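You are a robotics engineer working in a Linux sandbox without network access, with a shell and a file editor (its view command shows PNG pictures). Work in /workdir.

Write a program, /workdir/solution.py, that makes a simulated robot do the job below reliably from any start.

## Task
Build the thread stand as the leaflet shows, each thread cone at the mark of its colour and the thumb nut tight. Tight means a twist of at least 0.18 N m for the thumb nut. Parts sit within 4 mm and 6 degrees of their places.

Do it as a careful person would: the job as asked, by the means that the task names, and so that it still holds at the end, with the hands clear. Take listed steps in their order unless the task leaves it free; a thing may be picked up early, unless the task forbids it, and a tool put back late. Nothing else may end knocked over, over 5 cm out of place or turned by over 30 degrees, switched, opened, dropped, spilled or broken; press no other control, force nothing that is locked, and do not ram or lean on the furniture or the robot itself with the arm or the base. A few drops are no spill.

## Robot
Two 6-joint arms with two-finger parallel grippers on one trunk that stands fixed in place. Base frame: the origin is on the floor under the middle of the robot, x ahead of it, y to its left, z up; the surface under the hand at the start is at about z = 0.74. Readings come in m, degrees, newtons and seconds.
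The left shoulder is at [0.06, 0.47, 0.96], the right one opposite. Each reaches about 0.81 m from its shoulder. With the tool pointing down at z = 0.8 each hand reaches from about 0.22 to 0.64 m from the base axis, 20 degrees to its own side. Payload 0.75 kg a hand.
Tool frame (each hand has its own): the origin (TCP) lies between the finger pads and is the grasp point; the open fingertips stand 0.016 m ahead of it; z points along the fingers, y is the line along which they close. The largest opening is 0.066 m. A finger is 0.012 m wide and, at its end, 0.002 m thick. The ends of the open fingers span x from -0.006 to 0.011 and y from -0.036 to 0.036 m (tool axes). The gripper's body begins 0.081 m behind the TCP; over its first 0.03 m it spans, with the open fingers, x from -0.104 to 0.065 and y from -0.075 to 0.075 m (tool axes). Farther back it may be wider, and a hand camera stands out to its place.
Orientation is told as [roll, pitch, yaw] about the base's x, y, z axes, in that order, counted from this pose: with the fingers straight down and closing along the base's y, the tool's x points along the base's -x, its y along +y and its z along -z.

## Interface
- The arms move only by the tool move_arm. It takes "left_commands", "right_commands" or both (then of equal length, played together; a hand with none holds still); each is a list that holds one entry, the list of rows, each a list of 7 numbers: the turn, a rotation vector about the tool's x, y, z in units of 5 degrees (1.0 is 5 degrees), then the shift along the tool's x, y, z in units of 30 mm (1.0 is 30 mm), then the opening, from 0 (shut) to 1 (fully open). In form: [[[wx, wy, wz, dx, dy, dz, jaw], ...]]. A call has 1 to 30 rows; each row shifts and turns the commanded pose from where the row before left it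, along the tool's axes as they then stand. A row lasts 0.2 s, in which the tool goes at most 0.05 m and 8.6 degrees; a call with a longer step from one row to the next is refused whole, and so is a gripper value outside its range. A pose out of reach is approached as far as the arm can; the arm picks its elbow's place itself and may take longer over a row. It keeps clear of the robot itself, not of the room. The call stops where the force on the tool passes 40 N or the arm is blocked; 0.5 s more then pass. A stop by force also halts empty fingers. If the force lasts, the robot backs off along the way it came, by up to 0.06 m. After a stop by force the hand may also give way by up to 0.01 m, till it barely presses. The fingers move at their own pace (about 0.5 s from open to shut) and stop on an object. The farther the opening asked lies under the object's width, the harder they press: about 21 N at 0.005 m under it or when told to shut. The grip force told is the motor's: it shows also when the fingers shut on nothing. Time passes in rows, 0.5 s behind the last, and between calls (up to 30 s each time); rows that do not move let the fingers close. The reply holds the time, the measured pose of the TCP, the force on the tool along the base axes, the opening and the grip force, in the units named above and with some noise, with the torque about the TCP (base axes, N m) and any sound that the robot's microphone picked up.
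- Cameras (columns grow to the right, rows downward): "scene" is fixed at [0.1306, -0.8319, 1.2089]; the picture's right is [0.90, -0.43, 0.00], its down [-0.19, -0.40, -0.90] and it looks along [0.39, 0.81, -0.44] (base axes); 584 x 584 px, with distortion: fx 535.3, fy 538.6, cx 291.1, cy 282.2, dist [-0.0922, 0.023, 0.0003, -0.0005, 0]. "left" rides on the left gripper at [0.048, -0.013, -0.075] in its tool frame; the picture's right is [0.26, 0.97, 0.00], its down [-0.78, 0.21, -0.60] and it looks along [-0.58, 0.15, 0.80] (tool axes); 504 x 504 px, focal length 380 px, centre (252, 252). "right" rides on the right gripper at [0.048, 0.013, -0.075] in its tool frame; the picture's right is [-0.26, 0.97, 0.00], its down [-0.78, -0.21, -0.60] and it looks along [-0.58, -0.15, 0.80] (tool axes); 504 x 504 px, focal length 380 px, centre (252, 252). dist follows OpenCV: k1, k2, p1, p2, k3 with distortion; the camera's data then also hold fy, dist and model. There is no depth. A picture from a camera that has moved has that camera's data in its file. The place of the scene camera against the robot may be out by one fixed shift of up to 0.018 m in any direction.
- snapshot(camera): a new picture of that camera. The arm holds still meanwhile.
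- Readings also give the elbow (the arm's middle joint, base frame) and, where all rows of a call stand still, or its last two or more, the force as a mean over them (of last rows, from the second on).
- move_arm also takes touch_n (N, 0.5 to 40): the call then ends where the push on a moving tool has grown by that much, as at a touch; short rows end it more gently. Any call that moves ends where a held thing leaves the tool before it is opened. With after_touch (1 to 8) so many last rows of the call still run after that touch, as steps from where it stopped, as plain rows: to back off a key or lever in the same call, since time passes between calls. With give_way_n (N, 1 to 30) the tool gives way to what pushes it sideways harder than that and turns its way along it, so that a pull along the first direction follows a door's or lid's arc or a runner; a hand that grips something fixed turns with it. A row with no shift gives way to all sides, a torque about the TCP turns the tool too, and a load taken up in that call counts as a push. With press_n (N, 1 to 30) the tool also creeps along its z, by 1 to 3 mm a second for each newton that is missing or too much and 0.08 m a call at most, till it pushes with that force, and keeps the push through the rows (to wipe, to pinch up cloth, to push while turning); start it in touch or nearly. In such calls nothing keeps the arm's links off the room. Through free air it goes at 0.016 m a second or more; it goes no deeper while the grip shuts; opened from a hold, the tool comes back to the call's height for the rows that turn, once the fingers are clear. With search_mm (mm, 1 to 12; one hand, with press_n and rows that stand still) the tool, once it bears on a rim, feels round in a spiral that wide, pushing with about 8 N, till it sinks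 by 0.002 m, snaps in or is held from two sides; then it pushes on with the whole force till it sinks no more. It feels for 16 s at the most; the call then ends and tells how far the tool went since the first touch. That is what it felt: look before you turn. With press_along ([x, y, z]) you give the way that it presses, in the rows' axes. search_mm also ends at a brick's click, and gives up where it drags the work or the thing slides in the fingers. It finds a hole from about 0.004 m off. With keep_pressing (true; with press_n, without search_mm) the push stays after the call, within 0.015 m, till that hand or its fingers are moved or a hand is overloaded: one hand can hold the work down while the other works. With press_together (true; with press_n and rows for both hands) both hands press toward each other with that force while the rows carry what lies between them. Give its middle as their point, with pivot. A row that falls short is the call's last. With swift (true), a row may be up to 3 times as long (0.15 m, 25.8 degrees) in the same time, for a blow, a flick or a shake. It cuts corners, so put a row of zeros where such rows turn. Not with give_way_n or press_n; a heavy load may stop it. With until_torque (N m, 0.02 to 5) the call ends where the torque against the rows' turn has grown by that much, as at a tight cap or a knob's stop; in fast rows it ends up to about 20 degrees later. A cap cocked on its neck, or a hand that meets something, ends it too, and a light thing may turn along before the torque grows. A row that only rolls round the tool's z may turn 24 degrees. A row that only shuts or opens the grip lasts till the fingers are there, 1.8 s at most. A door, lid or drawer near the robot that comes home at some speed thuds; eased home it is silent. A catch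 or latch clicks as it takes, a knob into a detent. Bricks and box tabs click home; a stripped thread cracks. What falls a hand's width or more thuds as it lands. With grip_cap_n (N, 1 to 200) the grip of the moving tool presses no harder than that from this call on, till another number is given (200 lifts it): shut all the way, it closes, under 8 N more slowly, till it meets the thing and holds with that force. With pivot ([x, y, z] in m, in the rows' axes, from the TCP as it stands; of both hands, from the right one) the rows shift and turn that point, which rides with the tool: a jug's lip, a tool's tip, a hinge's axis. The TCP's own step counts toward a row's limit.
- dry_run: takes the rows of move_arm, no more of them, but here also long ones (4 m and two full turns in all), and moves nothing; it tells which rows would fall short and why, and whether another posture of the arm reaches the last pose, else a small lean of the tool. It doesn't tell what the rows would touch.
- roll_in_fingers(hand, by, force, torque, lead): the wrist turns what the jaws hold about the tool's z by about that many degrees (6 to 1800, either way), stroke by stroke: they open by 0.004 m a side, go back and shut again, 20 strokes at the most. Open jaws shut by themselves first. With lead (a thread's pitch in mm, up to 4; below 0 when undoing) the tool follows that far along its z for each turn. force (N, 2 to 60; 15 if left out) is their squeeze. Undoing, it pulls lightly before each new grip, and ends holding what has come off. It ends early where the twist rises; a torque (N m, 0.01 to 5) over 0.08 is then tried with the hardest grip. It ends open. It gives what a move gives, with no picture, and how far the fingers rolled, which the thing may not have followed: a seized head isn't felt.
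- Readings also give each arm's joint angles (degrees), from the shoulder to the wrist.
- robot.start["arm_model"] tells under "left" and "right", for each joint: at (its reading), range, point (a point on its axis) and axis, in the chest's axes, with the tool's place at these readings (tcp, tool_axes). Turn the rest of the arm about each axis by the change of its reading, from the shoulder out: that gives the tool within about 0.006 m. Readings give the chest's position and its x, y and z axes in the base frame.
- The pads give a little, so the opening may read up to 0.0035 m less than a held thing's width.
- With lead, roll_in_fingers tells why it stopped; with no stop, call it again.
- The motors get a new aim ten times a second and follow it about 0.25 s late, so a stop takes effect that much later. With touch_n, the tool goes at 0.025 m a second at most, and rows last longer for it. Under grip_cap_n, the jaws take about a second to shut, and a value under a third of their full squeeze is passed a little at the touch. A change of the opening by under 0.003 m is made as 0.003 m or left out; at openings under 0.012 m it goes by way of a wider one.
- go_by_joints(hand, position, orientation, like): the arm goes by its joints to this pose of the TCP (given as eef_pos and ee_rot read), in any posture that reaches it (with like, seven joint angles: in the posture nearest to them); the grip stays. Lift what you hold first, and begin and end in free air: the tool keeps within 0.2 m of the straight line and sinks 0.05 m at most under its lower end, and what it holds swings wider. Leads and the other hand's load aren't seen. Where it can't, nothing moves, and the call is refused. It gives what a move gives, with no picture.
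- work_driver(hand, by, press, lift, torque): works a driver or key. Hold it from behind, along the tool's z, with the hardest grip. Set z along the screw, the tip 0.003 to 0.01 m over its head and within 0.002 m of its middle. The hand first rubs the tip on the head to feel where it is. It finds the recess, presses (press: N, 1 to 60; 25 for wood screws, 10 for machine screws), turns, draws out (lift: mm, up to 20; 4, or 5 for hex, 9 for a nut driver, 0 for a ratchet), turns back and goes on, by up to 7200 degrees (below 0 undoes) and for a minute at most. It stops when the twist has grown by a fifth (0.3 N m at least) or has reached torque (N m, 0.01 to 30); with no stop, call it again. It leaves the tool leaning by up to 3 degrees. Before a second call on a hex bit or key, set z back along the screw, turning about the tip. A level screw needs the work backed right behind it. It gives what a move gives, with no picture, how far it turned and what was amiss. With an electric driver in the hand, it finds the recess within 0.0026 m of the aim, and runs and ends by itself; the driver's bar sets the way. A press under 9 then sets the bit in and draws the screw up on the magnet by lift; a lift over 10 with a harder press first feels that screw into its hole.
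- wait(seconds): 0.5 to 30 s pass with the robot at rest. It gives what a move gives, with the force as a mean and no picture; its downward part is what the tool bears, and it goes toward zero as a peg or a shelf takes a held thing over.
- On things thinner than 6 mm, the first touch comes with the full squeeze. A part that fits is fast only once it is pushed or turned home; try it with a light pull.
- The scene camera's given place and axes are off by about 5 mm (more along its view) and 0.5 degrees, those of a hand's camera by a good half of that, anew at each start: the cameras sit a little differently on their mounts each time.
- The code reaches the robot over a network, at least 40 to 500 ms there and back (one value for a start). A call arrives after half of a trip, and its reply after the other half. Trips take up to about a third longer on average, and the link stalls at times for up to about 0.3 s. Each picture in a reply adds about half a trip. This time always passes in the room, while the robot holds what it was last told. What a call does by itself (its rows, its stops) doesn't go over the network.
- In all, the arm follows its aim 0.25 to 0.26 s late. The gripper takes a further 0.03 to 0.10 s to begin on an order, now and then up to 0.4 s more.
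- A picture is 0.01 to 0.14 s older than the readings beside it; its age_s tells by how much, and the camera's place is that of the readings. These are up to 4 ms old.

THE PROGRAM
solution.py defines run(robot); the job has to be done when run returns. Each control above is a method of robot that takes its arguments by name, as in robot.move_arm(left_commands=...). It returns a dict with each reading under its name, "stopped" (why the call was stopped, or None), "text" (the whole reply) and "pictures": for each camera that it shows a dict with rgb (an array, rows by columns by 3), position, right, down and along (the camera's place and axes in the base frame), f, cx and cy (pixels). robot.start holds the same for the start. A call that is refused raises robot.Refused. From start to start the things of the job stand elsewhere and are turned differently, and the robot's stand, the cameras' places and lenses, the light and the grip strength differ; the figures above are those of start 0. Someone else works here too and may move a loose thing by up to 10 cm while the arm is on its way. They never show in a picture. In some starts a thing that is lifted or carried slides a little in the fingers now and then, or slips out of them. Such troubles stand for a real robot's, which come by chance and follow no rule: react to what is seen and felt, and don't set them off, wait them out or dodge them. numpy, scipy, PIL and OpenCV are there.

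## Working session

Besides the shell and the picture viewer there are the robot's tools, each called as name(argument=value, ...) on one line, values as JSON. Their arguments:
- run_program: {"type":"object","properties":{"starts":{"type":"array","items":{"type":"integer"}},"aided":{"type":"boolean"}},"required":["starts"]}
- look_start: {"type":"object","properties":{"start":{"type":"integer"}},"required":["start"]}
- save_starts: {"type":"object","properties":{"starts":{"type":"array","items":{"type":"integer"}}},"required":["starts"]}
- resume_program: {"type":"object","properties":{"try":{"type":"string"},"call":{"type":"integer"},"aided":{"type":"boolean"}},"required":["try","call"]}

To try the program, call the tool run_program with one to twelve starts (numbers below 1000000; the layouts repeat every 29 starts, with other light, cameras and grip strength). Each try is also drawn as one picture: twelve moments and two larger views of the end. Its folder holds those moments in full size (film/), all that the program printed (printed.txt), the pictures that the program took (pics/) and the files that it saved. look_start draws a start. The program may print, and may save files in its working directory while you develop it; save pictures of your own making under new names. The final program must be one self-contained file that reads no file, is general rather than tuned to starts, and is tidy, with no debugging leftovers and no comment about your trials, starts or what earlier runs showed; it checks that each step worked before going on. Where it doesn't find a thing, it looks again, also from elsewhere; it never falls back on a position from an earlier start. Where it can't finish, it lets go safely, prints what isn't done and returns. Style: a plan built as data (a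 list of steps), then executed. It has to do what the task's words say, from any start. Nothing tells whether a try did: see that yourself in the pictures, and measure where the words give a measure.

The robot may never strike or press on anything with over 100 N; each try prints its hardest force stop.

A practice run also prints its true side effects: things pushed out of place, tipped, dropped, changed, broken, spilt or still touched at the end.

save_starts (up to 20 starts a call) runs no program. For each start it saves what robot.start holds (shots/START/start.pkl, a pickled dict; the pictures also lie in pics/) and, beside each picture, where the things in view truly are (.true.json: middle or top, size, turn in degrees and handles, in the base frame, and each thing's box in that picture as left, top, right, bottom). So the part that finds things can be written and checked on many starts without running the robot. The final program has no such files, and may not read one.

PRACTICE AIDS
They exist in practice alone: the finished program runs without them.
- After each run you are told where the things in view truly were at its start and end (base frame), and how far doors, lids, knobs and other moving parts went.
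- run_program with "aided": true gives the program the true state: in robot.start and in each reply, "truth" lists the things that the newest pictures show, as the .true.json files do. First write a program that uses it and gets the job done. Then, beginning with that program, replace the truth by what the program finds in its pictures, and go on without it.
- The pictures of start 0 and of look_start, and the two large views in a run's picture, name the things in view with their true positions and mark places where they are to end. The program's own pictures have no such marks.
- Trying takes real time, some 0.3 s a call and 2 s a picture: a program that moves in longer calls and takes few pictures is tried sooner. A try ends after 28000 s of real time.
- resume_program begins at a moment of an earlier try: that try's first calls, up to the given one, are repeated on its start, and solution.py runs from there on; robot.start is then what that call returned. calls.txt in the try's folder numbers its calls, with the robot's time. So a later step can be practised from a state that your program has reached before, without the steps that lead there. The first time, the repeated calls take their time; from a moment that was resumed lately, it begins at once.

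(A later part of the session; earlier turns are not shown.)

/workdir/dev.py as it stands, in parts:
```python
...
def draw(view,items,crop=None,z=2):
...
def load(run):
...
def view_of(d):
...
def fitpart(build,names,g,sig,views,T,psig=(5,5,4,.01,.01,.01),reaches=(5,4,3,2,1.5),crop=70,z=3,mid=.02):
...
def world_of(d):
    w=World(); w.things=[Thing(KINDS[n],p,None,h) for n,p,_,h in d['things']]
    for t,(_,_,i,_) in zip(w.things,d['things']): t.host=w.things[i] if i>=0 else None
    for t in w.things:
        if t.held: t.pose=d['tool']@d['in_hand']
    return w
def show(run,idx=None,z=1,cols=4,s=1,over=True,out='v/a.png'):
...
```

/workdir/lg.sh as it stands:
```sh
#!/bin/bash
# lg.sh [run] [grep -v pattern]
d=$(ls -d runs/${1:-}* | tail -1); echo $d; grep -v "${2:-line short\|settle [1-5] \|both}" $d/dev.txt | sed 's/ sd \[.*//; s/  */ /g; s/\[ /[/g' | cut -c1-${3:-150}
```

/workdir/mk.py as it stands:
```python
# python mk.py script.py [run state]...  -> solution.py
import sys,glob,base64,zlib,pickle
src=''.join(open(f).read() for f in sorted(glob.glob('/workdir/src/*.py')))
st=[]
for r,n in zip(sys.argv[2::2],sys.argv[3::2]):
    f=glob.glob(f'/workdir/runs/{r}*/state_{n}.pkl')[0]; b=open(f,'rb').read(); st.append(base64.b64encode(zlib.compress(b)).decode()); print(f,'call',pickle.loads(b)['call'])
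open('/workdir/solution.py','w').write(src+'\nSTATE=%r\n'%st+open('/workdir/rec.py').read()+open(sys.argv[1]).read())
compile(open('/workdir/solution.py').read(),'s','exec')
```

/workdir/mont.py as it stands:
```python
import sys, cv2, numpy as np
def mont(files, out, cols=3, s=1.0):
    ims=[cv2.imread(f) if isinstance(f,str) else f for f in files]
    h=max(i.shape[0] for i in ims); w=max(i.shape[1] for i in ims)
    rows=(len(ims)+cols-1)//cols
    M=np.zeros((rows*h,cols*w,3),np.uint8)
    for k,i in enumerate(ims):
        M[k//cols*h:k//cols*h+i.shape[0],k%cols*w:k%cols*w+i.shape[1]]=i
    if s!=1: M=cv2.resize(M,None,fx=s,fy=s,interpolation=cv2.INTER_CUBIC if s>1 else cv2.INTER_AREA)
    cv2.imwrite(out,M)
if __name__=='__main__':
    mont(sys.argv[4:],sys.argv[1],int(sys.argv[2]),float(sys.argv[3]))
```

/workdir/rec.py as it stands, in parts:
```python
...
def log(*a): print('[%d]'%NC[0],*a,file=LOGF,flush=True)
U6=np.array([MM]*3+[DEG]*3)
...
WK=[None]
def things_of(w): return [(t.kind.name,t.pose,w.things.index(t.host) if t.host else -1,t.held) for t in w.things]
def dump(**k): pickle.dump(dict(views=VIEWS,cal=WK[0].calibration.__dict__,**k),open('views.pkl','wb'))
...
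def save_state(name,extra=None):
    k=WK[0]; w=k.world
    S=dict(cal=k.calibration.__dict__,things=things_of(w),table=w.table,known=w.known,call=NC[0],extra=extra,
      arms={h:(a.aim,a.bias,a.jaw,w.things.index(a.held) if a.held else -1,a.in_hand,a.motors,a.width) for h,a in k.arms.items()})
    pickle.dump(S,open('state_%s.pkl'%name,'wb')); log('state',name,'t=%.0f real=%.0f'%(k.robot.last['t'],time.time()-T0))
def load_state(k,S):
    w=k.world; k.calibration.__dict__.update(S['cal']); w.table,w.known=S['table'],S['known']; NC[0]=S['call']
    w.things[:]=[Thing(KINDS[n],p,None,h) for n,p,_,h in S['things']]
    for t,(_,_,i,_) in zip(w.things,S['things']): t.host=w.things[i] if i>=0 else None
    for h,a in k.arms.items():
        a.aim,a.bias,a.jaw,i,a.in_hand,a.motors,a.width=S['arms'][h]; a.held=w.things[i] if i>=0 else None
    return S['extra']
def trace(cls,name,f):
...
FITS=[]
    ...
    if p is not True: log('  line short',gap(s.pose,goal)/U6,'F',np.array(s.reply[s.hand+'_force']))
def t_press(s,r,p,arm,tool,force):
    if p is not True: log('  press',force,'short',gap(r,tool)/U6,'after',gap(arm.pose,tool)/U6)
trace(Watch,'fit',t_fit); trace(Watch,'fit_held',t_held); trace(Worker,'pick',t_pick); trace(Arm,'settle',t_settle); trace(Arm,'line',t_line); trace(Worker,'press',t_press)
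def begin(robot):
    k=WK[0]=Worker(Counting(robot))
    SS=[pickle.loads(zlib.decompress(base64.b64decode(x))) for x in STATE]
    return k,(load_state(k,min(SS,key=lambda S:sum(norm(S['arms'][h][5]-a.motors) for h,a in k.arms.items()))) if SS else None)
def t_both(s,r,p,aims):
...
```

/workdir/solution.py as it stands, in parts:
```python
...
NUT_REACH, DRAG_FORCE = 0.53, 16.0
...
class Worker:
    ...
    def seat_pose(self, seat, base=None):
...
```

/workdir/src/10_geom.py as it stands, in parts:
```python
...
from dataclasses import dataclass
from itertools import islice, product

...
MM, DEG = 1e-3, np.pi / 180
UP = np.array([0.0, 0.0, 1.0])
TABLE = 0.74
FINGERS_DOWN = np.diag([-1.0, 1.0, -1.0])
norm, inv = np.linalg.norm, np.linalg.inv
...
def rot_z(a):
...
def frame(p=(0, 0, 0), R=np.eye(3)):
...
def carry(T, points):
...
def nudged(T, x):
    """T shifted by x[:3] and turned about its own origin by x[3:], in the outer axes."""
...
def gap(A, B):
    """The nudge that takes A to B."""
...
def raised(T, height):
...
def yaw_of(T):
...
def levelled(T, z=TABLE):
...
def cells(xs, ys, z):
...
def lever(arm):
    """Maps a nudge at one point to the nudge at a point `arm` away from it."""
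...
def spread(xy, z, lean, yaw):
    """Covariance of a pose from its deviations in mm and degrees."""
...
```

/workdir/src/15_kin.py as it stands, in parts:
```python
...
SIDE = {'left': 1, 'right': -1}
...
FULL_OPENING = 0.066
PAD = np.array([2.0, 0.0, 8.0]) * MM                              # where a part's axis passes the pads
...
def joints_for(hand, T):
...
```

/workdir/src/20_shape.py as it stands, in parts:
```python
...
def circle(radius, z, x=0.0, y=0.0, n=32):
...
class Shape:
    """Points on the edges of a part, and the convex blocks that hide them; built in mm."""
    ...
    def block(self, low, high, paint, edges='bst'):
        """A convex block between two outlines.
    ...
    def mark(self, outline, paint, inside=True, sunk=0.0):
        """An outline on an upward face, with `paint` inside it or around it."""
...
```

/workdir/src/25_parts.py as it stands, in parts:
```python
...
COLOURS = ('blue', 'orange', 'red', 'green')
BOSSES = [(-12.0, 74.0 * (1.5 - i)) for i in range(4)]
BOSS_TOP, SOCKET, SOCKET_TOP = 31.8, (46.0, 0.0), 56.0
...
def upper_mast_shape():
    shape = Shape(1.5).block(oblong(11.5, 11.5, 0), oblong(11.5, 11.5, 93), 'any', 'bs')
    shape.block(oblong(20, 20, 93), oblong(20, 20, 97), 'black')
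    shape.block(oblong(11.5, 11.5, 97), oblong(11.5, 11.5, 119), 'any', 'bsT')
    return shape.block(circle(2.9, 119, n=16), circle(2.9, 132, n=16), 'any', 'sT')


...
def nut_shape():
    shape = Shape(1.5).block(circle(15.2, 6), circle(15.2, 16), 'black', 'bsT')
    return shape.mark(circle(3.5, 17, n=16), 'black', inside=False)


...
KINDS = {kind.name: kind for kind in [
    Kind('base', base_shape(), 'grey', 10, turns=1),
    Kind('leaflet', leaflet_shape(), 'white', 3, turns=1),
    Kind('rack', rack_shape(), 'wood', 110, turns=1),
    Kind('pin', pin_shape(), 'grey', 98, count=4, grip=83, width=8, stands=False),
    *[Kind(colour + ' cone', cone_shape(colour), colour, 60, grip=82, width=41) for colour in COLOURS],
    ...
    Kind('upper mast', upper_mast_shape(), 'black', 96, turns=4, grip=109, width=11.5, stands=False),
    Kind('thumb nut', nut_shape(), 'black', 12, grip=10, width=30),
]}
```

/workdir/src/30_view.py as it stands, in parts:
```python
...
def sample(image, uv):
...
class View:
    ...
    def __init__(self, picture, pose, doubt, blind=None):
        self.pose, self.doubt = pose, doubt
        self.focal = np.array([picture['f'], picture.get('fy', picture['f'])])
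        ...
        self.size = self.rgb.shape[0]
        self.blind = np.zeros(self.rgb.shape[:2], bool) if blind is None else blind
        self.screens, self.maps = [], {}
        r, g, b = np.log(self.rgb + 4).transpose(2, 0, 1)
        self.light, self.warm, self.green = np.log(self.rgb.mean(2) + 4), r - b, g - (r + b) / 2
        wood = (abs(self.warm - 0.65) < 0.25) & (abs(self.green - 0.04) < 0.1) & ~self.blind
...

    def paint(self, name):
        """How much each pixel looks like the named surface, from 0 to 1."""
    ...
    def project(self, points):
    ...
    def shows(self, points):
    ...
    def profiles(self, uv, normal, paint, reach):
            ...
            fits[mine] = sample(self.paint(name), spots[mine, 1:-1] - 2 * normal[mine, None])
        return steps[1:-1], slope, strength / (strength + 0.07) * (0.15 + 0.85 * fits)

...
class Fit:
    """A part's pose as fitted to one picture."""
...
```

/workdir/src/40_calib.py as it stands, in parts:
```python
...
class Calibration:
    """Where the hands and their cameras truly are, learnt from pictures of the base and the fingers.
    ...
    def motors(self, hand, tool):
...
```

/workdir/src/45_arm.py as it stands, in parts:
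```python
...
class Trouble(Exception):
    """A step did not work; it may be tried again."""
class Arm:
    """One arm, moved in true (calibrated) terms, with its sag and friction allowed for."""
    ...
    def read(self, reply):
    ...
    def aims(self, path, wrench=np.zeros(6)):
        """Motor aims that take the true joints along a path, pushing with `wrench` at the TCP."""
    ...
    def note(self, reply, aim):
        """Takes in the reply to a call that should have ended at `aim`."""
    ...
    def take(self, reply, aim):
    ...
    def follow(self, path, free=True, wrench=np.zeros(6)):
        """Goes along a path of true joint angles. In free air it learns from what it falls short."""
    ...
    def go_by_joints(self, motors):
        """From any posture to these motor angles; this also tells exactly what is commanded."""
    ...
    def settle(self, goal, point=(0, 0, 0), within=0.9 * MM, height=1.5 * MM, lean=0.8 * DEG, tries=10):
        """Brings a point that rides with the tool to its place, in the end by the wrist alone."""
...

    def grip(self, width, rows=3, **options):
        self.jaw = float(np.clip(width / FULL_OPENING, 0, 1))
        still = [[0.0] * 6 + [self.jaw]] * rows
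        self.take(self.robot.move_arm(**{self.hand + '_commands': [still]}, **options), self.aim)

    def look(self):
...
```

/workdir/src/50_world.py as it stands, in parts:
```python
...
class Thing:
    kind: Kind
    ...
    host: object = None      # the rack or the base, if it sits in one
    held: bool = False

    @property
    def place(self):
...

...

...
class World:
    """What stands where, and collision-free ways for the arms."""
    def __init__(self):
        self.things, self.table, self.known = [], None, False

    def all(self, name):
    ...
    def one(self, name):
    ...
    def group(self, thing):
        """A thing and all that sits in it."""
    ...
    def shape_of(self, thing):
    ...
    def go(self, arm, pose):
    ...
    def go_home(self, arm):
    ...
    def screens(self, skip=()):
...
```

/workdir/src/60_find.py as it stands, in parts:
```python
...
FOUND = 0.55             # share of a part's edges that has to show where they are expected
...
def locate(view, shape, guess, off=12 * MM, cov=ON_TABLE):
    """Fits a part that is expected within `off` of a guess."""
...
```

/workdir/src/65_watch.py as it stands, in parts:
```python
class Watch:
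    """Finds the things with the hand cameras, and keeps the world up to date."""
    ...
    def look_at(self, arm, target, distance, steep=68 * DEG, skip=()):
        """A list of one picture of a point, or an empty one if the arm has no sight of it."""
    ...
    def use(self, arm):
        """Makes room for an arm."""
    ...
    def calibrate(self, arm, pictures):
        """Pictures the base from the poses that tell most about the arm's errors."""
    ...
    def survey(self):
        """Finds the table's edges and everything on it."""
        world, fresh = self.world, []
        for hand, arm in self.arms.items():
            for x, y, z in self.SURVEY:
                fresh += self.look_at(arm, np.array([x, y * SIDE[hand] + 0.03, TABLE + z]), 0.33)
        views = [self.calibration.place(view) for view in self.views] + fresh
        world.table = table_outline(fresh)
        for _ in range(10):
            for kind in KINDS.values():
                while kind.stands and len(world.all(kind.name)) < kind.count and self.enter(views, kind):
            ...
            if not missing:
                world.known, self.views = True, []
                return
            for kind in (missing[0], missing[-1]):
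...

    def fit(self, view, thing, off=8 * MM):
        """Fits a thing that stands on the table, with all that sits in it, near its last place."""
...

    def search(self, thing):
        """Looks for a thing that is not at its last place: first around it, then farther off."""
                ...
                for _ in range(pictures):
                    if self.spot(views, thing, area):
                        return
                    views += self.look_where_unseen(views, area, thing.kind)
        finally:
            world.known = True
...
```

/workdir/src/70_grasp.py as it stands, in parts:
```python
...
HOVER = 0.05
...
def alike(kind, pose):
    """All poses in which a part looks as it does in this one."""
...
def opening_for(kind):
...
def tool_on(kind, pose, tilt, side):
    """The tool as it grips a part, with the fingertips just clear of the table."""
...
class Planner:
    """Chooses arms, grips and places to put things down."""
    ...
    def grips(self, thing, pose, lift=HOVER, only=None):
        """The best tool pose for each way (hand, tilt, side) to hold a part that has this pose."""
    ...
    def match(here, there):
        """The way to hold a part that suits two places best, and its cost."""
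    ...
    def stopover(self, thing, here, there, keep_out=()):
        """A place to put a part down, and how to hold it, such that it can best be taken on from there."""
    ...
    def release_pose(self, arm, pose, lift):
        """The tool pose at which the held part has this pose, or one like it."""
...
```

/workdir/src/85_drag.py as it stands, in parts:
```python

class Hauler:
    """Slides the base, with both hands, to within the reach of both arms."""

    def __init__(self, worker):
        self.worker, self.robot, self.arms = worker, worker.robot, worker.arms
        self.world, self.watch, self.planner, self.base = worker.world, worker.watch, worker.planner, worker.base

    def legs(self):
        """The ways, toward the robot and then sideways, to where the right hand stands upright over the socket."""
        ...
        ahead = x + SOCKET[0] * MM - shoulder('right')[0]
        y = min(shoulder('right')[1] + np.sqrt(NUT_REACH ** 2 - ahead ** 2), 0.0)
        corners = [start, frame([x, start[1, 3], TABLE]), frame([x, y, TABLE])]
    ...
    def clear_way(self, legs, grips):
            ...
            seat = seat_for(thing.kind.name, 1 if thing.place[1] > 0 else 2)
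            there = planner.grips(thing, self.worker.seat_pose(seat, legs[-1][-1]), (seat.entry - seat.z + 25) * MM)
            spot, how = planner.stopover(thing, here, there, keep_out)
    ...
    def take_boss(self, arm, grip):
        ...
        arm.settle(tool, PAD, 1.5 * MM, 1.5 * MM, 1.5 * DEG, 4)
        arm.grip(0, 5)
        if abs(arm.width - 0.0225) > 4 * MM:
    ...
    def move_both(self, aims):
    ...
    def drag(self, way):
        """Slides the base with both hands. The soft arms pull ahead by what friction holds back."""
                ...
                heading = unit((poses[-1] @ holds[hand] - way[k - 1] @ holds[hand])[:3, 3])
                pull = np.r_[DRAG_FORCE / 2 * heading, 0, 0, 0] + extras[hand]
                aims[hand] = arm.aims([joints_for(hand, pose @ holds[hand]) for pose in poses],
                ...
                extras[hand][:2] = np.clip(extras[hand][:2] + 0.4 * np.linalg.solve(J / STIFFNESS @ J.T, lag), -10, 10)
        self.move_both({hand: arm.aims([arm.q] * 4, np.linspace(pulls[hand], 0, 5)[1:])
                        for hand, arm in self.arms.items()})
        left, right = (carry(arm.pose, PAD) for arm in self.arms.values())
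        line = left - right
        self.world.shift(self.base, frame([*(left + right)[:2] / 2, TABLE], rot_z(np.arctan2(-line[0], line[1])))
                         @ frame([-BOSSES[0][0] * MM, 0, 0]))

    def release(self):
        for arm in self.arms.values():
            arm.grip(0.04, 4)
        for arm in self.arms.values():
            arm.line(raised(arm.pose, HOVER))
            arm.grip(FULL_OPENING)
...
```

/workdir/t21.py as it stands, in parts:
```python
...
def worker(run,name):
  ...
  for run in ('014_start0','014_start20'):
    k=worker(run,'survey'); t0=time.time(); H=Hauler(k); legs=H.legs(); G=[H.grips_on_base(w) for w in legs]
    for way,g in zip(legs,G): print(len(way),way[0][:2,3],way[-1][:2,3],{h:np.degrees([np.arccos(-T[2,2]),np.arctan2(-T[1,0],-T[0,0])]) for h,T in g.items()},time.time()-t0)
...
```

```bash
cd /workdir && ./lg.sh "" "line short" 230
```

```text
runs/024_start0
[636] back foot [-2.5 -1.9 0. ] lag -0.06 aim -120.0 Tz -0.11 w 38.2 [(0.956, -86.0, 1), (0.974, 144.0, 1)]
[637] shut foot [-2.5 -1.9 0.1] lag 0.34 aim -120.0 Tz -0.06 w 29.0 [(0.956, -86.0, 1), (0.975, 143.0, 1)]
[638] STOPPED move_arm stopped in row 4 (right hand): the torque grew by the amount asked; the commanded pose is now the measured one
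[638] roll foot [-1.9 -1.4 0.4] lag 0.00 aim -91.0 Tz -0.06 w 29.0 [(0.956, -88.0, 1), (0.975, 114.0, 1)]
[640] tight foot [-1.9 -1.4 0.2] lag 0.39 aim -90.0 Tz 0.12 w 29.0 [(0.956, -88.0, 1), (0.975, 114.0, 1)]
[641] tight foot [-1.9 -1.3 0.2] lag 0.82 aim -89.0 Tz 0.14 w 29.0 [(0.956, -89.0, 1), (0.975, 113.0, 1)]
[642] tight foot [-1.9 -1.3 0.1] lag 0.80 aim -88.0 Tz 0.24 w 29.0 [(0.956, -90.0, 1), (0.975, 112.0, 1)]
[643] tight foot [-1.9 -1.3 0.1] lag 0.89 aim -87.0 Tz 0.28 w 29.0 [(0.956, -90.0, 1), (0.975, 111.0, 1)]
[644] tight foot [-1.9 -1.1 0. ] lag 1.00 aim -86.0 Tz 0.3 w 29.0 [(0.956, -91.0, 1), (0.974, 110.0, 1)]
[645] tight foot [-1.5 -0.9 0.1] lag 0.80 aim -85.0 Tz 0.33 w 29.0 [(0.956, -91.0, 1), (0.974, 110.0, 1)]
[646] tight foot [-1.4 -0.5 0.1] lag 0.89 aim -83.0 Tz 0.33 w 29.0 [(0.956, -91.0, 1), (0.974, 109.0, 1)]
[647] tight foot [-0.8 0.3 -0.1] lag 0.89 aim -81.0 Tz 0.3 w 29.0 [(0.956, -91.0, 1), (0.974, 109.0, 1)]
[648] tight foot [-2.2 -0.7 0.2] lag 0.74 aim -79.0 Tz 0.26 w 29.0 [(0.956, -90.0, 1), (0.974, 109.0, 1)]
[649] tight foot [-2.2 -0.7 0.2] lag 0.82 aim -77.0 Tz 0.25 w 29.0 [(0.956, -90.0, 1), (0.975, 109.0, 1)]
[650] tight foot [-2. -0.6 0.2] lag 0.52 aim -73.0 Tz 0.21 w 28.8 [(0.956, -89.0, 1), (0.974, 110.0, 1)]
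[651] tight foot [-1.8 -0.6 0.2] lag 0.61 aim -69.0 Tz 0.17 w 28.3 [(0.956, -89.0, 1), (0.974, 110.0, 1)]
[652] tight foot [-1.7 -0.2 0.2] lag 0.90 aim -61.0 Tz 0.32 w 28.3 [(0.956, -91.0, 1), (0.974, 106.0, 1)]
[653] tight foot [-1.5 0.1 0.2] lag 1.27 aim -53.0 Tz 0.38 w 28.3 [(0.956, -92.0, 1), (0.974, 100.0, 1)]
[654] tight foot [-0.4 -1.8 0.1] lag 0.66 aim -37.0 Tz 0.18 w 28.3 [(0.956, -90.0, 1), (0.974, 100.0, 0)]
[655] relax foot [-0.4 -2. 0.1] lag 0.01 aim -37.7 Tz 0.03 w 28.3 [(0.956, -90.0, 0), (0.974, 100.0, 0)]
[656] open foot [-0.8 -2.9 0.1] lag 0.05 aim -37.7 Tz 0.03 w 66.0 [(0.956, -87.0, 1), (0.974, 103.0, 1)]
```

```bash
cd /workdir && python - <<'EOF'
from dev import *
D=load('020_start0'); ims=[]
for i in (12,13,16,19):
    d=D['views'][i]; v=view_of(d); w=world_of(d); t=[t for t in w.things if t.held] or [w.one('blue cone')]; t=t[0]
    a=draw(v,[(t.kind.shape,t.pose)],None,1); p=(v.paint(t.kind.paint)*255).astype('uint8')[::-1,::-1]
    ims+=[a]; ims2=globals().setdefault('I2',[]); ims2.append(cv2.cvtColor(p,cv2.COLOR_GRAY2BGR))
mont(ims+I2,'v/a.png',4,.7)
EOF
```

```text
(no output)
```

View /workdir/v/a.png

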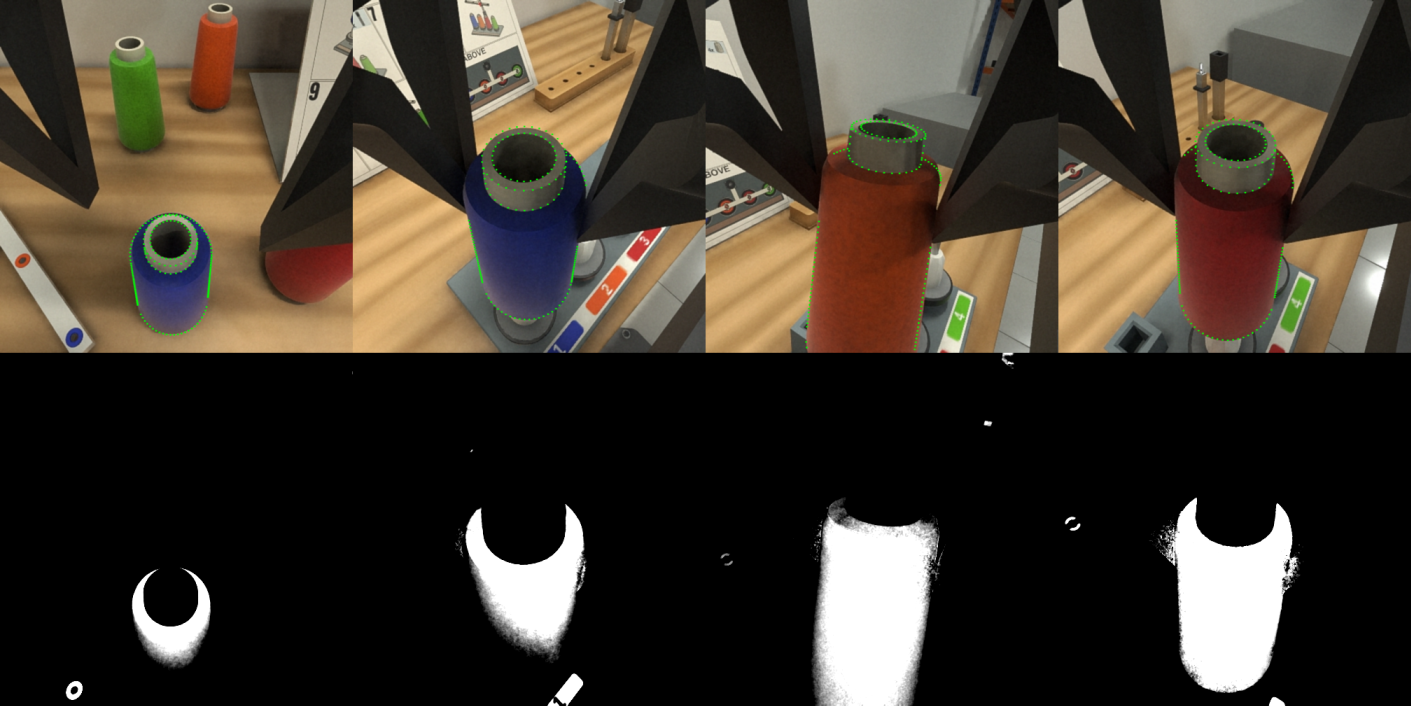

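```bash
cd /workdir && python - <<'EOF'
from dev import *
D=load('022_start0'); vs=[view_of(d) for d in D['views']]; w=world_of(D['views'][0]); n=w.one('thumb nut')
def b(g):
    s=Shape(1.5).block(circle(g[0],g[1]),circle(g[0],g[2]),'black','bsT'); return s.mark(circle(g[3],15,n=16),'any',inside=False)
for v in vs: v.screens=[]
fitpart(b,'r,z0,z1,hole',[15,4,13.5,3.3],[1,2,2,1],vs,n.pose,psig=(4,4,3,2,2,.01),reaches=(8,6,4,3,2))
D=load('020_start0')
from collections import Counter
for i in (27,28,29,31,32): print(i,D['views'][i]['tag'],D['views'][i]['held'])
show('020_start0',[26,28,29,31],z=1,cols=4,s=.7)
EOF
```

```text
support 0.78 r=15.23(0.12) z0=6.33(0.19) z1=14.78(0.28) hole=3.06(0.12) x=-1.08(0.56) y=-0.05(0.59) z=-0.77(0.46) lx=0.82(0.85) ly=-1.21(0.78) yaw=0.00(0.01)
27 pick upper mast None
28 pick upper mast upper mast
29 pick upper mast None
31 pick guide arm guide arm
32 pick guide arm None
```

View /workdir/v/a.png

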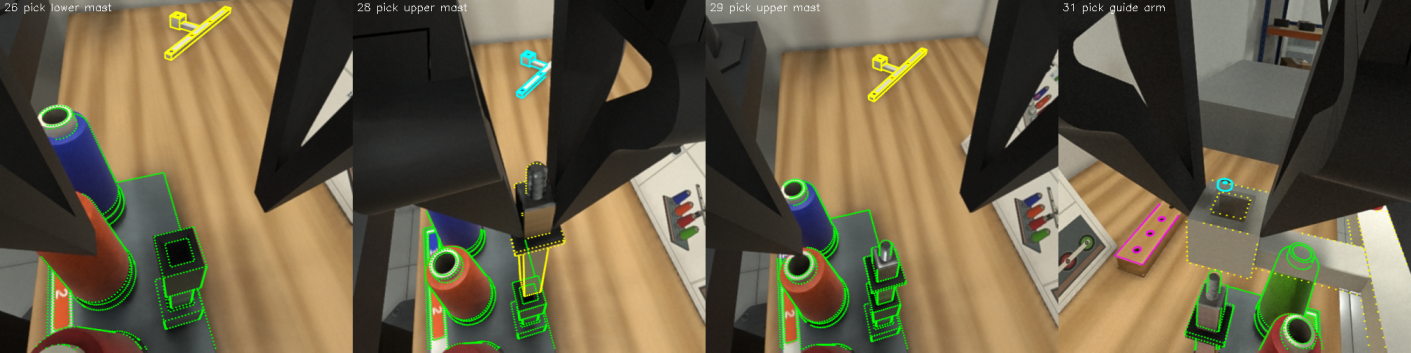

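```bash
cd /workdir && python - <<'EOF'
s=open('src/25_parts.py').read()
s=s.replace('''    shape = Shape(1.5).block(circle(15.2, 6), circle(15.2, 16), 'black', 'bsT')
    return shape.mark(circle(3.5, 17, n=16), 'black', inside=False)''','''    shape = Shape(1.5).block(circle(7, 0), circle(7, 5.5), 'black', '')
    shape.block(circle(15.15, 5.5), circle(15.15, 14), 'black', 'bsT')
    return shape.mark(circle(3.1, 14.7, n=16), 'black', inside=False)''')
s=s.replace("circle(2.9, 132, n=16)","circle(2.9, 132.6, n=16)").replace("'black', 12, grip=10, width=30","'black', 11, grip=12, width=30")
open('src/25_parts.py','w').write(s)

s=open('src/30_view.py').read()
s=s.replace("        self.screens, self.maps = [], {}\n","        self.screens, self.maps = [], {}\n        self.lenience = 0.15                      # the worth of an edge that has the wrong colour\n")
s=s.replace("(0.15 + 0.85 * fits)","(self.lenience + (1 - self.lenience) * fits)")
open('src/30_view.py','w').write(s)

s=open('src/50_world.py').read()
s=s.replace("    held: bool = False\n","    seat: object = None      # its place in the stand, once it is seen to sit there\n    held: bool = False\n    lost: bool = False\n")
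open('src/50_world.py','w').write(s)

s=open('src/65_watch.py').read()
a=s.index("    def fit(self, view, thing"); b=s.index("    def search(self")
s=s[:a]+'''    def read_marks(self, views):
        """The colour of the mark at each boss."""
        base, votes = self.world.one('base').pose, np.zeros((4, 4))
        for view, (i, (_, y)) in product(views, enumerate(BOSSES)):
            view.screens = self.world.screens(self.world.all('base'))
            patch = carry(base, cells(np.array([-58, -55, -52]), y + np.array([-22, -15, 15, 22]), 12) * MM)
            uv = view.project(patch[view.shows(patch)])
            votes[i] += [sample(view.paint(colour), uv).sum() for colour in COLOURS]
        order = max(permutations(range(4)), key=lambda order: votes[range(4), order].sum())
        return [COLOURS[i] for i in order]

    def fit(self, view, thing, off=8 * MM):
        """Fits a thing that is on the table, with all that sits in it, near its last place."""
        world = self.world
        view.screens, view.lenience = world.screens(world.group(thing)), 0.45
        guess = levelled(thing.pose) if thing.upright else thing.pose
        fit = locate(view, world.shape_of(thing), guess, off)
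        if fit.support > FOUND and fit.count > 14:
            world.shift(thing, fit.pose)
            return True
        return False

    def fit_alone(self, view, thing, cov):
        """Fits a part that sits in another one."""
        view.screens, view.lenience = self.world.screens([thing]), 0.6
        fit = Fit(view, thing.kind.shape, thing.pose, cov, reaches=(6, 4, 3, 2, 1.5))
        if fit.support > FOUND and fit.count > 8:
            thing.pose = fit.pose
            return True
        return False

    def fit_held(self, view, arm):
        """Measures how a part sits between the fingers, where it may have slid or swung."""
        own = copy(view)
        own.pose, own.doubt = self.calibration.mount(arm.hand), self.calibration.SCATTER
        own.screens, own.lenience = [], 0.7
        shift = lever(arm.in_hand[:3, 3] - PAD)
        cov = shift @ np.diag(np.r_[np.array([1.5, 0.3, 2]) * MM, np.array([0.7, 3, 1]) * DEG] ** 2) @ shift.T
        fit = Fit(own, arm.held.kind.shape, arm.in_hand, cov, reaches=(10, 7, 5, 3, 2, 1.5))
        if fit.support > FOUND:
            arm.in_hand = fit.pose
        arm.held.pose = arm.pose @ arm.in_hand
        return fit.support > FOUND

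'''+s[b:]
s=s.replace("                world.known, self.views = True, []\n","                world.known, world.marks, self.views = True, self.read_marks(views), []\n")
s=s.replace('''                    if self.spot(views, thing, area):
                        return
''','''                    if self.spot(views, thing, area):
                        thing.lost = False
                        return
''')
open('src/65_watch.py','w').write(s)
s=open('src/10_geom.py').read()
s=s.replace("from itertools import islice, product","from itertools import islice, permutations, product")
open('src/10_geom.py','w').write(s)
s=open('src/50_world.py').read()
s=s.replace("self.things, self.table, self.known = [], None, False","self.things, self.table, self.marks, self.known = [], None, None, False")
open('src/50_world.py','w').write(s)

s=open('src/45_arm.py').read()
s=s.replace('''    def grip(self, width, rows=3, **options):
        self.jaw = float(np.clip(width / FULL_OPENING, 0, 1))
        still = [[0.0] * 6 + [self.jaw]] * rows
        self.take(self.robot.move_arm(**{self.hand + '_commands': [still]}, **options), self.aim)
''','''    def grip(self, width):
        self.jaw = float(np.clip(width / FULL_OPENING, 0, 1))
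        self.take(self.robot.move_arm(**{self.hand + '_commands': [[[0.0] * 6 + [self.jaw]] * 3]}), self.aim)

    def roll(self, angle, **options):
        """Turns the last joint alone; gives the torque against the turn, or None if that ended it."""
        n = int(abs(angle) / (12 * DEG)) + 1
        rows = [[0.0, 0.0, angle / n / (5 * DEG), 0.0, 0.0, 0.0, self.jaw]] * n
        reply = self.robot.move_arm(**{self.hand + '_commands': [rows]}, **options)
        if 'torque' in (reply['stopped'] or ''):
            return self.note(reply, self.aim)
        self.take(reply, self.aim + np.eye(6)[5] * angle)
        return -np.sign(angle) * self.pose[:3, 2] @ reply[self.hand + '_torque']

    def push(self, poses, force):
        """Goes through some tool poses while the held part is pushed down along its axis."""
        wrench = np.r_[-UP, np.cross(poses[-1][:3, :3] @ self.in_hand[:3, 3], -UP)]
        self.follow([joints_for(self.hand, T) for T in poses], False, np.reshape(force, (-1, 1)) * wrench)
''')
open('src/45_arm.py','w').write(s)
s=open('src/85_drag.py').read()
s=s.replace("arm.grip(0, 5)","arm.grip(0)").replace("arm.grip(0.04, 4)","arm.grip(0.04)")
s=s.replace('''    def __init__(self, worker):
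        self.worker, self.robot, self.arms = worker, worker.robot, worker.arms
        self.world, self.watch, self.planner, self.base = worker.world, worker.watch, worker.planner, worker.base
''','''    NUT_REACH, FRICTION = 0.53, 20.0
''').replace("class Hauler:","class Hauler(Handler):").replace("NUT_REACH ** 2","self.NUT_REACH ** 2").replace("DRAG_FORCE / 2","self.FRICTION / 2")
s=s.replace("self.worker.seat_pose(seat, legs[-1][-1])","legs[-1][-1] @ seat.pose").replace("(seat.entry - seat.z + 25) * MM","seat.depth + 0.025").replace("self.worker.","self.")
s=s.replace('''            for hand, arm in self.arms.items():
                self.take_boss(arm, grips[0][hand])
            self.drag(self.legs()[0])
            self.release()
''','''            try:
                for hand, arm in self.arms.items():
                    self.take_boss(arm, grips[0][hand])
                self.drag((self.legs() or legs)[0])
            finally:
                self.release()
''')
s=s.replace('''        self.move_both({hand: arm.aims([arm.q] * 4, np.linspace(pulls[hand], 0, 5)[1:])
                        for hand, arm in self.arms.items()})
        left, right = (carry(arm.pose, PAD) for arm in self.arms.values())
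        line = left - right
        self.world.shift(self.base, frame([*(left + right)[:2] / 2, TABLE], rot_z(np.arctan2(-line[0], line[1])))
                         @ frame([-BOSSES[0][0] * MM, 0, 0]))
''','''            left, right = (carry(arm.pose, PAD) for arm in self.arms.values())
            row = frame([*(left + right)[:2] / 2, TABLE], rot_z(np.arctan2(*(left - right)[:2] * [-1, 1])))
            self.world.shift(self.base, row @ frame([-BOSSES[0][0] * MM, 0, 0]))
        self.move_both({hand: arm.aims([arm.q] * 4, np.linspace(pulls[hand], 0, 5)[1:])
                        for hand, arm in self.arms.items()})
''')
s=s.replace('''        for arm in self.arms.values():
            arm.grip(0.04)
        for arm in self.arms.values():
            arm.line''','''        low = [arm for arm in self.arms.values() if arm.pose[2, 3] < TABLE + 0.07]
        for arm in low:
            arm.grip(0.04)
        for arm in low:
            arm.line''')
open('src/85_drag.py','w').write(s)
EOF
cat > src/80_work.py <<'EOF'


# ------------------------------------------------------------------ handling parts

class Seat(namedtuple('Seat', 'x y z entry mate')):
    """A part's place in the base's frame (mm), the height at which its foot meets its mate, and that mate."""

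    @property
    def pose(self):
        return frame(np.array(self[:3]) * MM)

    @property
    def depth(self):
        return (self.entry - self.z) * MM


def seat_for(name, boss=0):
    mast = {'lower mast': (12, SOCKET_TOP, None), 'upper mast': (107, 147, 'lower mast'),
            'guide arm': (204, 240, 'upper mast'), 'thumb nut': (226, 240, 'guide arm')}
    spool = {'pin': (12, BOSS_TOP), 'plate': (BOSS_TOP, 112)}
    return Seat(*SOCKET, *mast[name]) if name in mast else Seat(*BOSSES[boss], *spool.get(name, (40.8, 112)), None)


class Handler:
    """Picks parts up and puts them down."""

    def __init__(self, robot):
        self.robot, self.calibration, self.world = robot, Calibration(), World()
        self.arms = {hand: Arm(robot, hand, self.calibration) for hand in SIDE}
        self.watch, self.planner = Watch(self.world, self.arms, self.calibration), Planner(self.world)

    @property
    def base(self):
        return self.world.one('base')

    def pick(self, thing, way, tool):
        """Grips a part in the given way and lifts it."""
        world, watch, kind, arm = self.world, self.watch, thing.kind, self.arms[way[0]]
        watch.use(arm)
        arm.jaw = 1.0
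        world.go(arm, raised(tool, HOVER))
        if not watch.fit(arm.look(), thing.host or thing, 10 * MM):
            (thing.host or thing).lost = True
            raise Trouble(f'the {kind.name} is not at its place')
        tool = min((tool_on(kind, turned, *way[1:]) for turned in alike(kind, thing.pose)),
                   key=lambda option: norm(gap(option, tool)[3:]))
        arm.jaw = opening_for(kind) / FULL_OPENING
        arm.settle(raised(tool, 0.6 * HOVER), PAD, 2 * MM, 5 * MM, 2 * DEG)
        arm.line(raised(tool, 3 * MM))
        arm.settle(tool, PAD, 1.2 * MM, 1.0 * MM, 1.2 * DEG, 5)
        arm.in_hand = inv(arm.pose) @ thing.pose
        arm.in_hand[1, 3] -= carry(arm.in_hand, UP * kind.grip * MM)[1]
        arm.grip(0)
        if not arm.grips(kind):
            arm.grip(opening_for(kind))
            arm.line(raised(tool, HOVER))
            raise Trouble(f'the fingers missed the {kind.name}')
        arm.held, thing.held, thing.host = thing, True, None
        arm.line(raised(arm.pose, HOVER), 6 * MM, free=False)
        return arm

    def let_go(self, arm, lift):
        thing = arm.held
        thing.pose, thing.held, arm.held = arm.pose @ arm.in_hand, False, None
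        arm.grip(opening_for(thing.kind))
        arm.line(raised(arm.pose, lift), 8 * MM)
        arm.grip(FULL_OPENING)

    def put_down(self, arm, pose):
        thing = arm.held
        self.world.go(arm, raised(self.planner.release_pose(arm, pose, HOVER), 0.6 * HOVER))
        self.watch.fit_held(arm.look(), arm)
        tool = self.planner.release_pose(arm, pose, HOVER)
        arm.settle(raised(tool, 6 * MM), arm.in_hand[:3, 3], 3 * MM, 2 * MM, 1.2 * DEG)
        arm.line(raised(tool, -1.5 * MM), 2 * MM, free=False)
        self.let_go(arm, HOVER)
        if not self.watch.fit(arm.look(), thing):
            thing.lost = True
            raise Trouble(f'the {thing.kind.name} is not where it was put')

    def fetch(self, name, pose, lift, level=False):
        """Picks up a part such that it can be brought to a pose, if need be by way of a stopover."""
        planner, things = self.planner, [thing for thing in self.world.all(name) if not thing.seat]
        for arm in self.arms.values():
            if arm.held in things:
                return arm
        for _ in range(4):
            there = {way: grip for way, grip in planner.grips(things[0], pose, lift).items() if not (level and way[1])}
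            options = [(thing, planner.grips(thing, thing.pose)) for thing in things]
            thing, here = min(options, key=lambda option: (planner.match(option[1], there)[0], -len(option[1])))
            cost, way = planner.match(here, there)
            if way and (cost < 8 or not thing.kind.stands):
                return self.pick(thing, way, here[way].tool)
            if not (here and there and thing.kind.stands):
                break
            spot, way = planner.stopover(thing, here, there)
            self.put_down(self.pick(thing, way, here[way].tool), spot)
        raise Trouble(f'the {name} cannot be reached')

    def recover(self):
        """After trouble: finds out what the hands still hold, and looks for what has gone astray."""
        for arm in self.arms.values():
            if arm.held:
                arm.grip(0)
                if not arm.grips(arm.held.kind):
                    thing, arm.held = arm.held, None
                    thing.pose, thing.held, thing.lost = levelled(arm.pose @ arm.in_hand), False, True
        for thing in self.world.things:
            if thing.lost:
                self.watch.search(thing)
EOF
cat > src/87_fit.py <<'EOF'


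class Fitter(Hauler):
    """Fits parts to the stand."""

    HOPS = [(0, 0), (0, 0), (1.5, 0), (-1.5, 0), (0, 1.5), (0, -1.5), (2, 2), (-2, -2), (2, -2), (-2, 2)]
    PUSH, TIGHT, NUT_CAUGHT = 7.0, 0.18, 7 * MM

    def aim_at(self, arm, seat):
        """Measures the held part and the stand; gives the pose that the part is to end in."""
        view = arm.look()
        self.watch.fit_held(view, arm)
        self.watch.fit(view, self.base, 4 * MM)
        pose = self.base.pose @ seat.pose
        if seat.mate:
            mate = self.world.one(seat.mate)
            lean = carry(mate.pose, UP * (seat.entry - mate.seat.z) * MM)
            pose = frame([*lean[:2], pose[2, 3]], rot_z(yaw_of(mate.pose)))
        return self.planner.release_pose(arm, pose, seat.depth + 0.01) @ arm.in_hand

    def height_over(self, arm, pose):
        return (arm.pose @ arm.in_hand)[2, 3] - pose[2, 3]

    def wiggle(self, arm, pose):
        """Pushes the held part down while its foot circles and it twists a little."""
        here = raised(pose, self.height_over(arm, pose) - MM)
        twist = (3 if arm.held.kind.turns else 10) * DEG
        poses = [nudged(here, np.r_[r * np.cos(a), r * np.sin(a), 0, 0, 0, r / (1.5 * MM) * twist * np.sin(1.5 * a)])
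                 @ inv(arm.in_hand) for a, r in zip(np.arange(16) * np.pi / 3, np.r_[0, 0, [1.5 * MM] * 12, 0, 0])]
        arm.push(poses, self.PUSH * np.r_[0.4, 0.7, [1] * 13, 0.5])

    def sink(self, arm, pose, start, end):
        """Lowers the held part from one height over its end pose to another, unless it is blocked."""
        for height in np.linspace(start, end, int((start - end) / 0.014) + 2)[1:]:
            arm.line(raised(pose, height) @ inv(arm.in_hand), 3 * MM, free=False)
            for _ in range(2):
                if self.height_over(arm, pose) > height + 3 * MM:
                    self.wiggle(arm, pose)
            if self.height_over(arm, pose) > height + 3 * MM:
                return False
        return True

    def insert(self, arm, seat, end=0.0):
        """Brings the held part into or onto its mate, down to `end` above its seat."""
        clear = seat.depth + 0.015
        tool = self.planner.release_pose(arm, self.base.pose @ seat.pose, clear)
        self.world.go(arm, raised(tool, clear))
        for hop in self.HOPS:
            pose = nudged(self.aim_at(arm, seat), np.r_[np.array(hop) * MM, 0, 0, 0, 0])
            try:
                arm.settle(raised(pose, seat.depth + 4 * MM) @ inv(arm.in_hand), arm.in_hand[:3, 3], tries=7)
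                if self.sink(arm, pose, seat.depth + 4 * MM, end):
                    return pose
            except Trouble:
                arm.line(raised(arm.pose, max(0, clear - self.height_over(arm, pose))), 4 * MM, free=False)
                raise
            arm.line(raised(pose, clear) @ inv(arm.in_hand), 4 * MM, free=False)
        raise Trouble(f'the {arm.held.kind.name} does not go in')

    def sits(self, arm, thing, seat):
        """Whether a part is seen to sit at its place."""
        watch, world = self.watch, self.world
        for steep in (None, 50 * DEG, 30 * DEG):
            thing.pose, thing.host = self.base.pose @ seat.pose, self.base
            top = carry(thing.pose, UP * thing.kind.top)
            for view in watch.look_at(arm, top, 0.16, steep, [thing]) if steep else [arm.look()]:
                watch.fit(view, self.base, 4 * MM)
                if watch.fit_alone(view, thing, spread(0.4, 3, 0.8, 1.5)):
                    off = gap(self.base.pose @ seat.pose, thing.pose)
                    if norm(off[:2]) < 4 * MM and abs(off[2]) < 2.5 * MM:
                        return True
        return False

    def mount(self, name, boss=0):
        if name == 'cone':
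            name = self.world.marks[boss] + ' cone'
        seat = seat_for(name, boss)
        arm = self.fetch(name, self.base.pose @ seat.pose, seat.depth + 0.02)
        thing, tool = arm.held, self.insert(arm, seat) @ inv(arm.in_hand)
        arm.push([tool] * 9, self.PUSH * np.array([0.2, 0.4, 0.6, 0.8, 1, 1, 0.6, 0.3, 0]))
        self.let_go(arm, max(HOVER, seat.depth + 0.015))
        if not self.sits(arm, thing, seat):
            thing.host, thing.lost = None, True
            raise Trouble(f'the {name} does not sit at its place')
        thing.seat = seat

    def regrip_nut(self, arm, nut):
        """Opens, swings the wrist back, measures the nut and grips it again."""
        arm.grip(opening_for(nut.kind))
        arm.roll(-150 * DEG - arm.aim[5])
        view = arm.look()
        if not self.watch.fit_alone(view, nut, spread(1.5, 2, 0.5, 0.1)):
            raise Trouble('the thumb nut is not on its stud')
        tool = frame(carry(nut.pose, UP * (nut.kind.grip * MM + PAD[2] + MM)),
                     rot_z(yaw_of(arm.pose @ frame(R=FINGERS_DOWN))) @ FINGERS_DOWN)
        arm.settle(tool, PAD * UP, 1.0 * MM, 1.0 * MM, 1.2 * DEG, 4)
        arm.in_hand = inv(arm.pose) @ nut.pose
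        arm.grip(0)
        if not arm.grips(nut.kind):
            raise Trouble('the fingers missed the thumb nut')

    def screw_on(self, name):
        """Runs the nut down stroke by stroke, and turns on until the fingers slip on it."""
        seat, nut = seat_for(name), self.world.one(name)
        arm = self.fetch(name, self.base.pose @ seat.pose, seat.depth + 0.02, level=True)
        pose = self.insert(arm, seat, self.NUT_CAUGHT)
        self.wiggle(arm, pose)
        nut.pose, nut.held, nut.host, arm.held = raised(pose, self.height_over(arm, pose)), False, self.base, None
        running, twist = [], 0.0
        try:
            for _ in range(24):
                self.regrip_nut(arm, nut)
                height = nut.place[2] - pose[2, 3]
                if height > self.NUT_CAUGHT - 1.5 * MM:
                    arm.push([arm.pose] * 2, [2, 4])
                torque = arm.roll(230 * DEG, until_torque=0.2)
                nut.pose = raised(nut.pose, -0.6 * MM)
                if torque is not None and height > 2 * MM:
                    running.append(torque)
                if torque is None or height < 0.5 * MM:
                    arm.follow([arm.q], free=False)
                    twist = max(arm.roll(7 * DEG) for _ in range(11)) - np.median(running or [0.1])
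                    arm.roll(arm.motors[5] - arm.aim[5])
                    if twist > self.TIGHT + 0.02 and height < 2.5 * MM:
                        break
        finally:
            arm.grip(opening_for(nut.kind))
            arm.line(raised(arm.pose, 0.025), 5 * MM, free=False)
            arm.grip(FULL_OPENING)
        if twist < self.TIGHT or not self.sits(arm, nut, seat):
            raise Trouble('the thumb nut is not tight')
        nut.seat = seat
        print(f'The thumb nut took a twist of about {twist:.2f} N m.')
EOF
cat > src/90_plan.py <<'EOF'


# ------------------------------------------------------------------ the job

class Worker(Fitter):
    def look_around(self):
        for arm in self.arms.values():
            arm.go_by_joints(arm.home)
        for arm in self.arms.values():
            self.watch.calibrate(arm, 6)
        self.watch.survey()

    def stand_clear(self):
        for arm in self.arms.values():
            self.world.go_home(arm)


Step = namedtuple('Step', 'words action arguments')

PLAN = [
    Step('find the parts', Worker.look_around, ()),
    Step('slide the base within reach', Worker.bring_base, ()),
    *[Step(f'pin {boss + 1}', Worker.mount, ('pin', boss)) for boss in (0, 1, 2, 3)],
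    *[Step(f'plate {boss + 1}', Worker.mount, ('plate', boss)) for boss in (0, 1, 2, 3)],
    *[Step(f'holder {boss + 1}', Worker.mount, ('holder', boss)) for boss in (3, 2, 1, 0)],
    *[Step(f'cone {boss + 1}', Worker.mount, ('cone', boss)) for boss in (3, 2, 1, 0)],
    Step('lower mast', Worker.mount, ('lower mast',)),
    Step('upper mast', Worker.mount, ('upper mast',)),
    Step('guide arm', Worker.mount, ('guide arm',)),
    Step('thumb nut', Worker.screw_on, ('thumb nut',)),
    Step('hands clear', Worker.stand_clear, ()),
]
TRIES = 6


def carry_out(worker, step):
    for _ in range(TRIES):
        try:
            worker.recover()
            step.action(worker, *step.arguments)
            return True
        except (Trouble, worker.robot.Refused) as trouble:
            print(f'{step.words}: {trouble}')
    return False
EOF
python - <<'EOF'
s=open('/workdir/src/45_arm.py').read()
s=s.replace('''    def roll(self''','''    def grips(self, kind):
        """Whether the fingers stand as they do on a part of this kind."""
        return abs(self.width - (kind.width - 1.2) * MM) < 3.5 * MM

    def roll(self''')
open('/workdir/src/45_arm.py','w').write(s)
s=open('/workdir/rec.py').read()
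s=s.replace("w.things.index(t.host) if t.host else -1,t.held) for t in w.things]","w.things.index(t.host) if t.host else -1,t.held,t.seat and tuple(t.seat),t.lost) for t in w.things]")
s=s.replace("""    w.things[:]=[Thing(KINDS[n],p,None,h) for n,p,_,h in S['things']]
    for t,(_,_,i,_) in zip(w.things,S['things']): t.host=w.things[i] if i>=0 else None
""","""    w.things[:]=[Thing(KINDS[r[0]],r[1],None,r[4] and Seat(*r[4]) if len(r)>4 else None,r[3],len(r)>4 and r[5]) for r in S['things']]; w.marks=S.get('marks',COLOURS)
    for t,r in zip(w.things,S['things']):
        t.host=w.things[r[2]] if r[2]>=0 else None
        if len(r)==4 and t.host is w.things[0]: t.seat=seat_for(t.kind.name,int(np.argmin([abs(b[1]*MM-carry(inv(w.things[0].pose),t.place)[1]) for b in BOSSES])))
""").replace("known=w.known,call","known=w.known,marks=w.marks,call")
a=s.index("def t_press"); b=s.index("def begin")
s=s[:a]+'''def t_alone(s,r,p,view,thing,*a):
    if p is True: return thing.pose
    log('  alone',thing.kind.name,'v%d'%view.n,r,'sup %.2f n %d'%(FITS[0].support,FITS[0].count),gap(p[0],FITS[0].pose)/U6)
def t_wig(s,r,p,arm,pose):
    if p is True: return s.height_over(arm,pose)
    log('  wiggle %.1f -> %.1f'%(p[0]/MM,s.height_over(arm,pose)/MM))
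def t_ins(s,r,p,arm,*a):
    if p is not True: log('  inserted at %.1f'%(s.height_over(arm,r)/MM))
def t_roll(s,r,p,a,**k):
    if p is not True and a>0: log('  roll %d'%(a/DEG),r and round(r,2))
def t_put(s,r,p,arm,pose):
    if p is True: log('  put down at',pose[:3,3]/MM)
def t_search(s,r,p,thing):
    if p is True: TAG[0]='search '+thing.kind.name; log('search',thing.kind.name,thing.place/MM)
    else: log('  found at',thing.place/MM,thing.pose[:3,2])
for c,n,f in ((Watch,'fit',t_fit),(Watch,'fit_held',t_held),(Watch,'fit_alone',t_alone),(Watch,'search',t_search),(Handler,'pick',t_pick),(Handler,'put_down',t_put),(Arm,'settle',t_settle),(Arm,'line',t_line),(Arm,'roll',t_roll),(Fitter,'wiggle',t_wig),(Fitter,'insert',t_ins)): trace(c,n,f)
_print=print
def print(*a,**k):
    if k: _print(*a,**k)
    else: log('PRINT',*a)
'''+s[b:]
open('/workdir/rec.py','w').write(s)
s=open('/workdir/dev.py').read()
s=s.replace("""w.things=[Thing(KINDS[n],p,None,h) for n,p,_,h in d['things']]
    for t,(_,_,i,_) in zip(w.things,d['things']): t.host=w.things[i] if i>=0 else None""","""w.things=[Thing(KINDS[r[0]],r[1],None,r[4] and Seat(*r[4]) if len(r)>4 else None,r[3]) for r in d['things']]
    for t,r in zip(w.things,d['things']): t.host=w.things[r[2]] if r[2]>=0 else None""")
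open('/workdir/dev.py','w').write(s)
s=open('/workdir/t21.py').read()
a=s.index("    w.things[:]="); b=s.index("    return k")
s=s[:a]+"""    w.things[:]=[Thing(KINDS[r[0]],r[1],None,r[4] and Seat(*r[4]) if len(r)>4 else None,r[3]) for r in S['things']]; w.marks=S.get('marks',COLOURS)
    for t,r in zip(w.things,S['things']): t.host=w.things[r[2]] if r[2]>=0 else None
    for h,a in k.arms.items(): a.aim,a.bias,a.jaw,i,a.in_hand,a.motors,a.width=S['arms'][h]; a.held=w.things[i] if i>=0 else None
"""+s[b:]
s=s.replace("H=Hauler(k)","H=k")
open('/workdir/t21.py','w').write(s)
EOF
cat > full.py <<'EOF'
def run(robot):
    k,done=begin(robot)
    try:
        for i,step in list(enumerate(PLAN))[done or 0:STOP]:
            log('STEP',i,step.words); TAG[0]=step.words
            if not carry_out(k,step): log('FAILED',step.words); save_state('failed',i); break
            save_state('s%d'%(i+1),i+1)
        else: log('ALL DONE', 'grip %.1f'%GRIP[0])
    except Exception: log(traceback.format_exc())
    dump()
GRIP=[0]
def t_grip(s,r,p,w):
    if p is not True and w==0: GRIP[0]=s.reply[s.hand+'_grasp_force']
trace(Arm,'grip',t_grip)
STOP=99
EOF
sed 's/\[done or 0:STOP\]/[done+2:STOP]/' full.py > e19.py; python mk.py e19.py 020_start0 m16
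```

```text
/workdir/runs/020_start0/state_m16.pkl call 529
```

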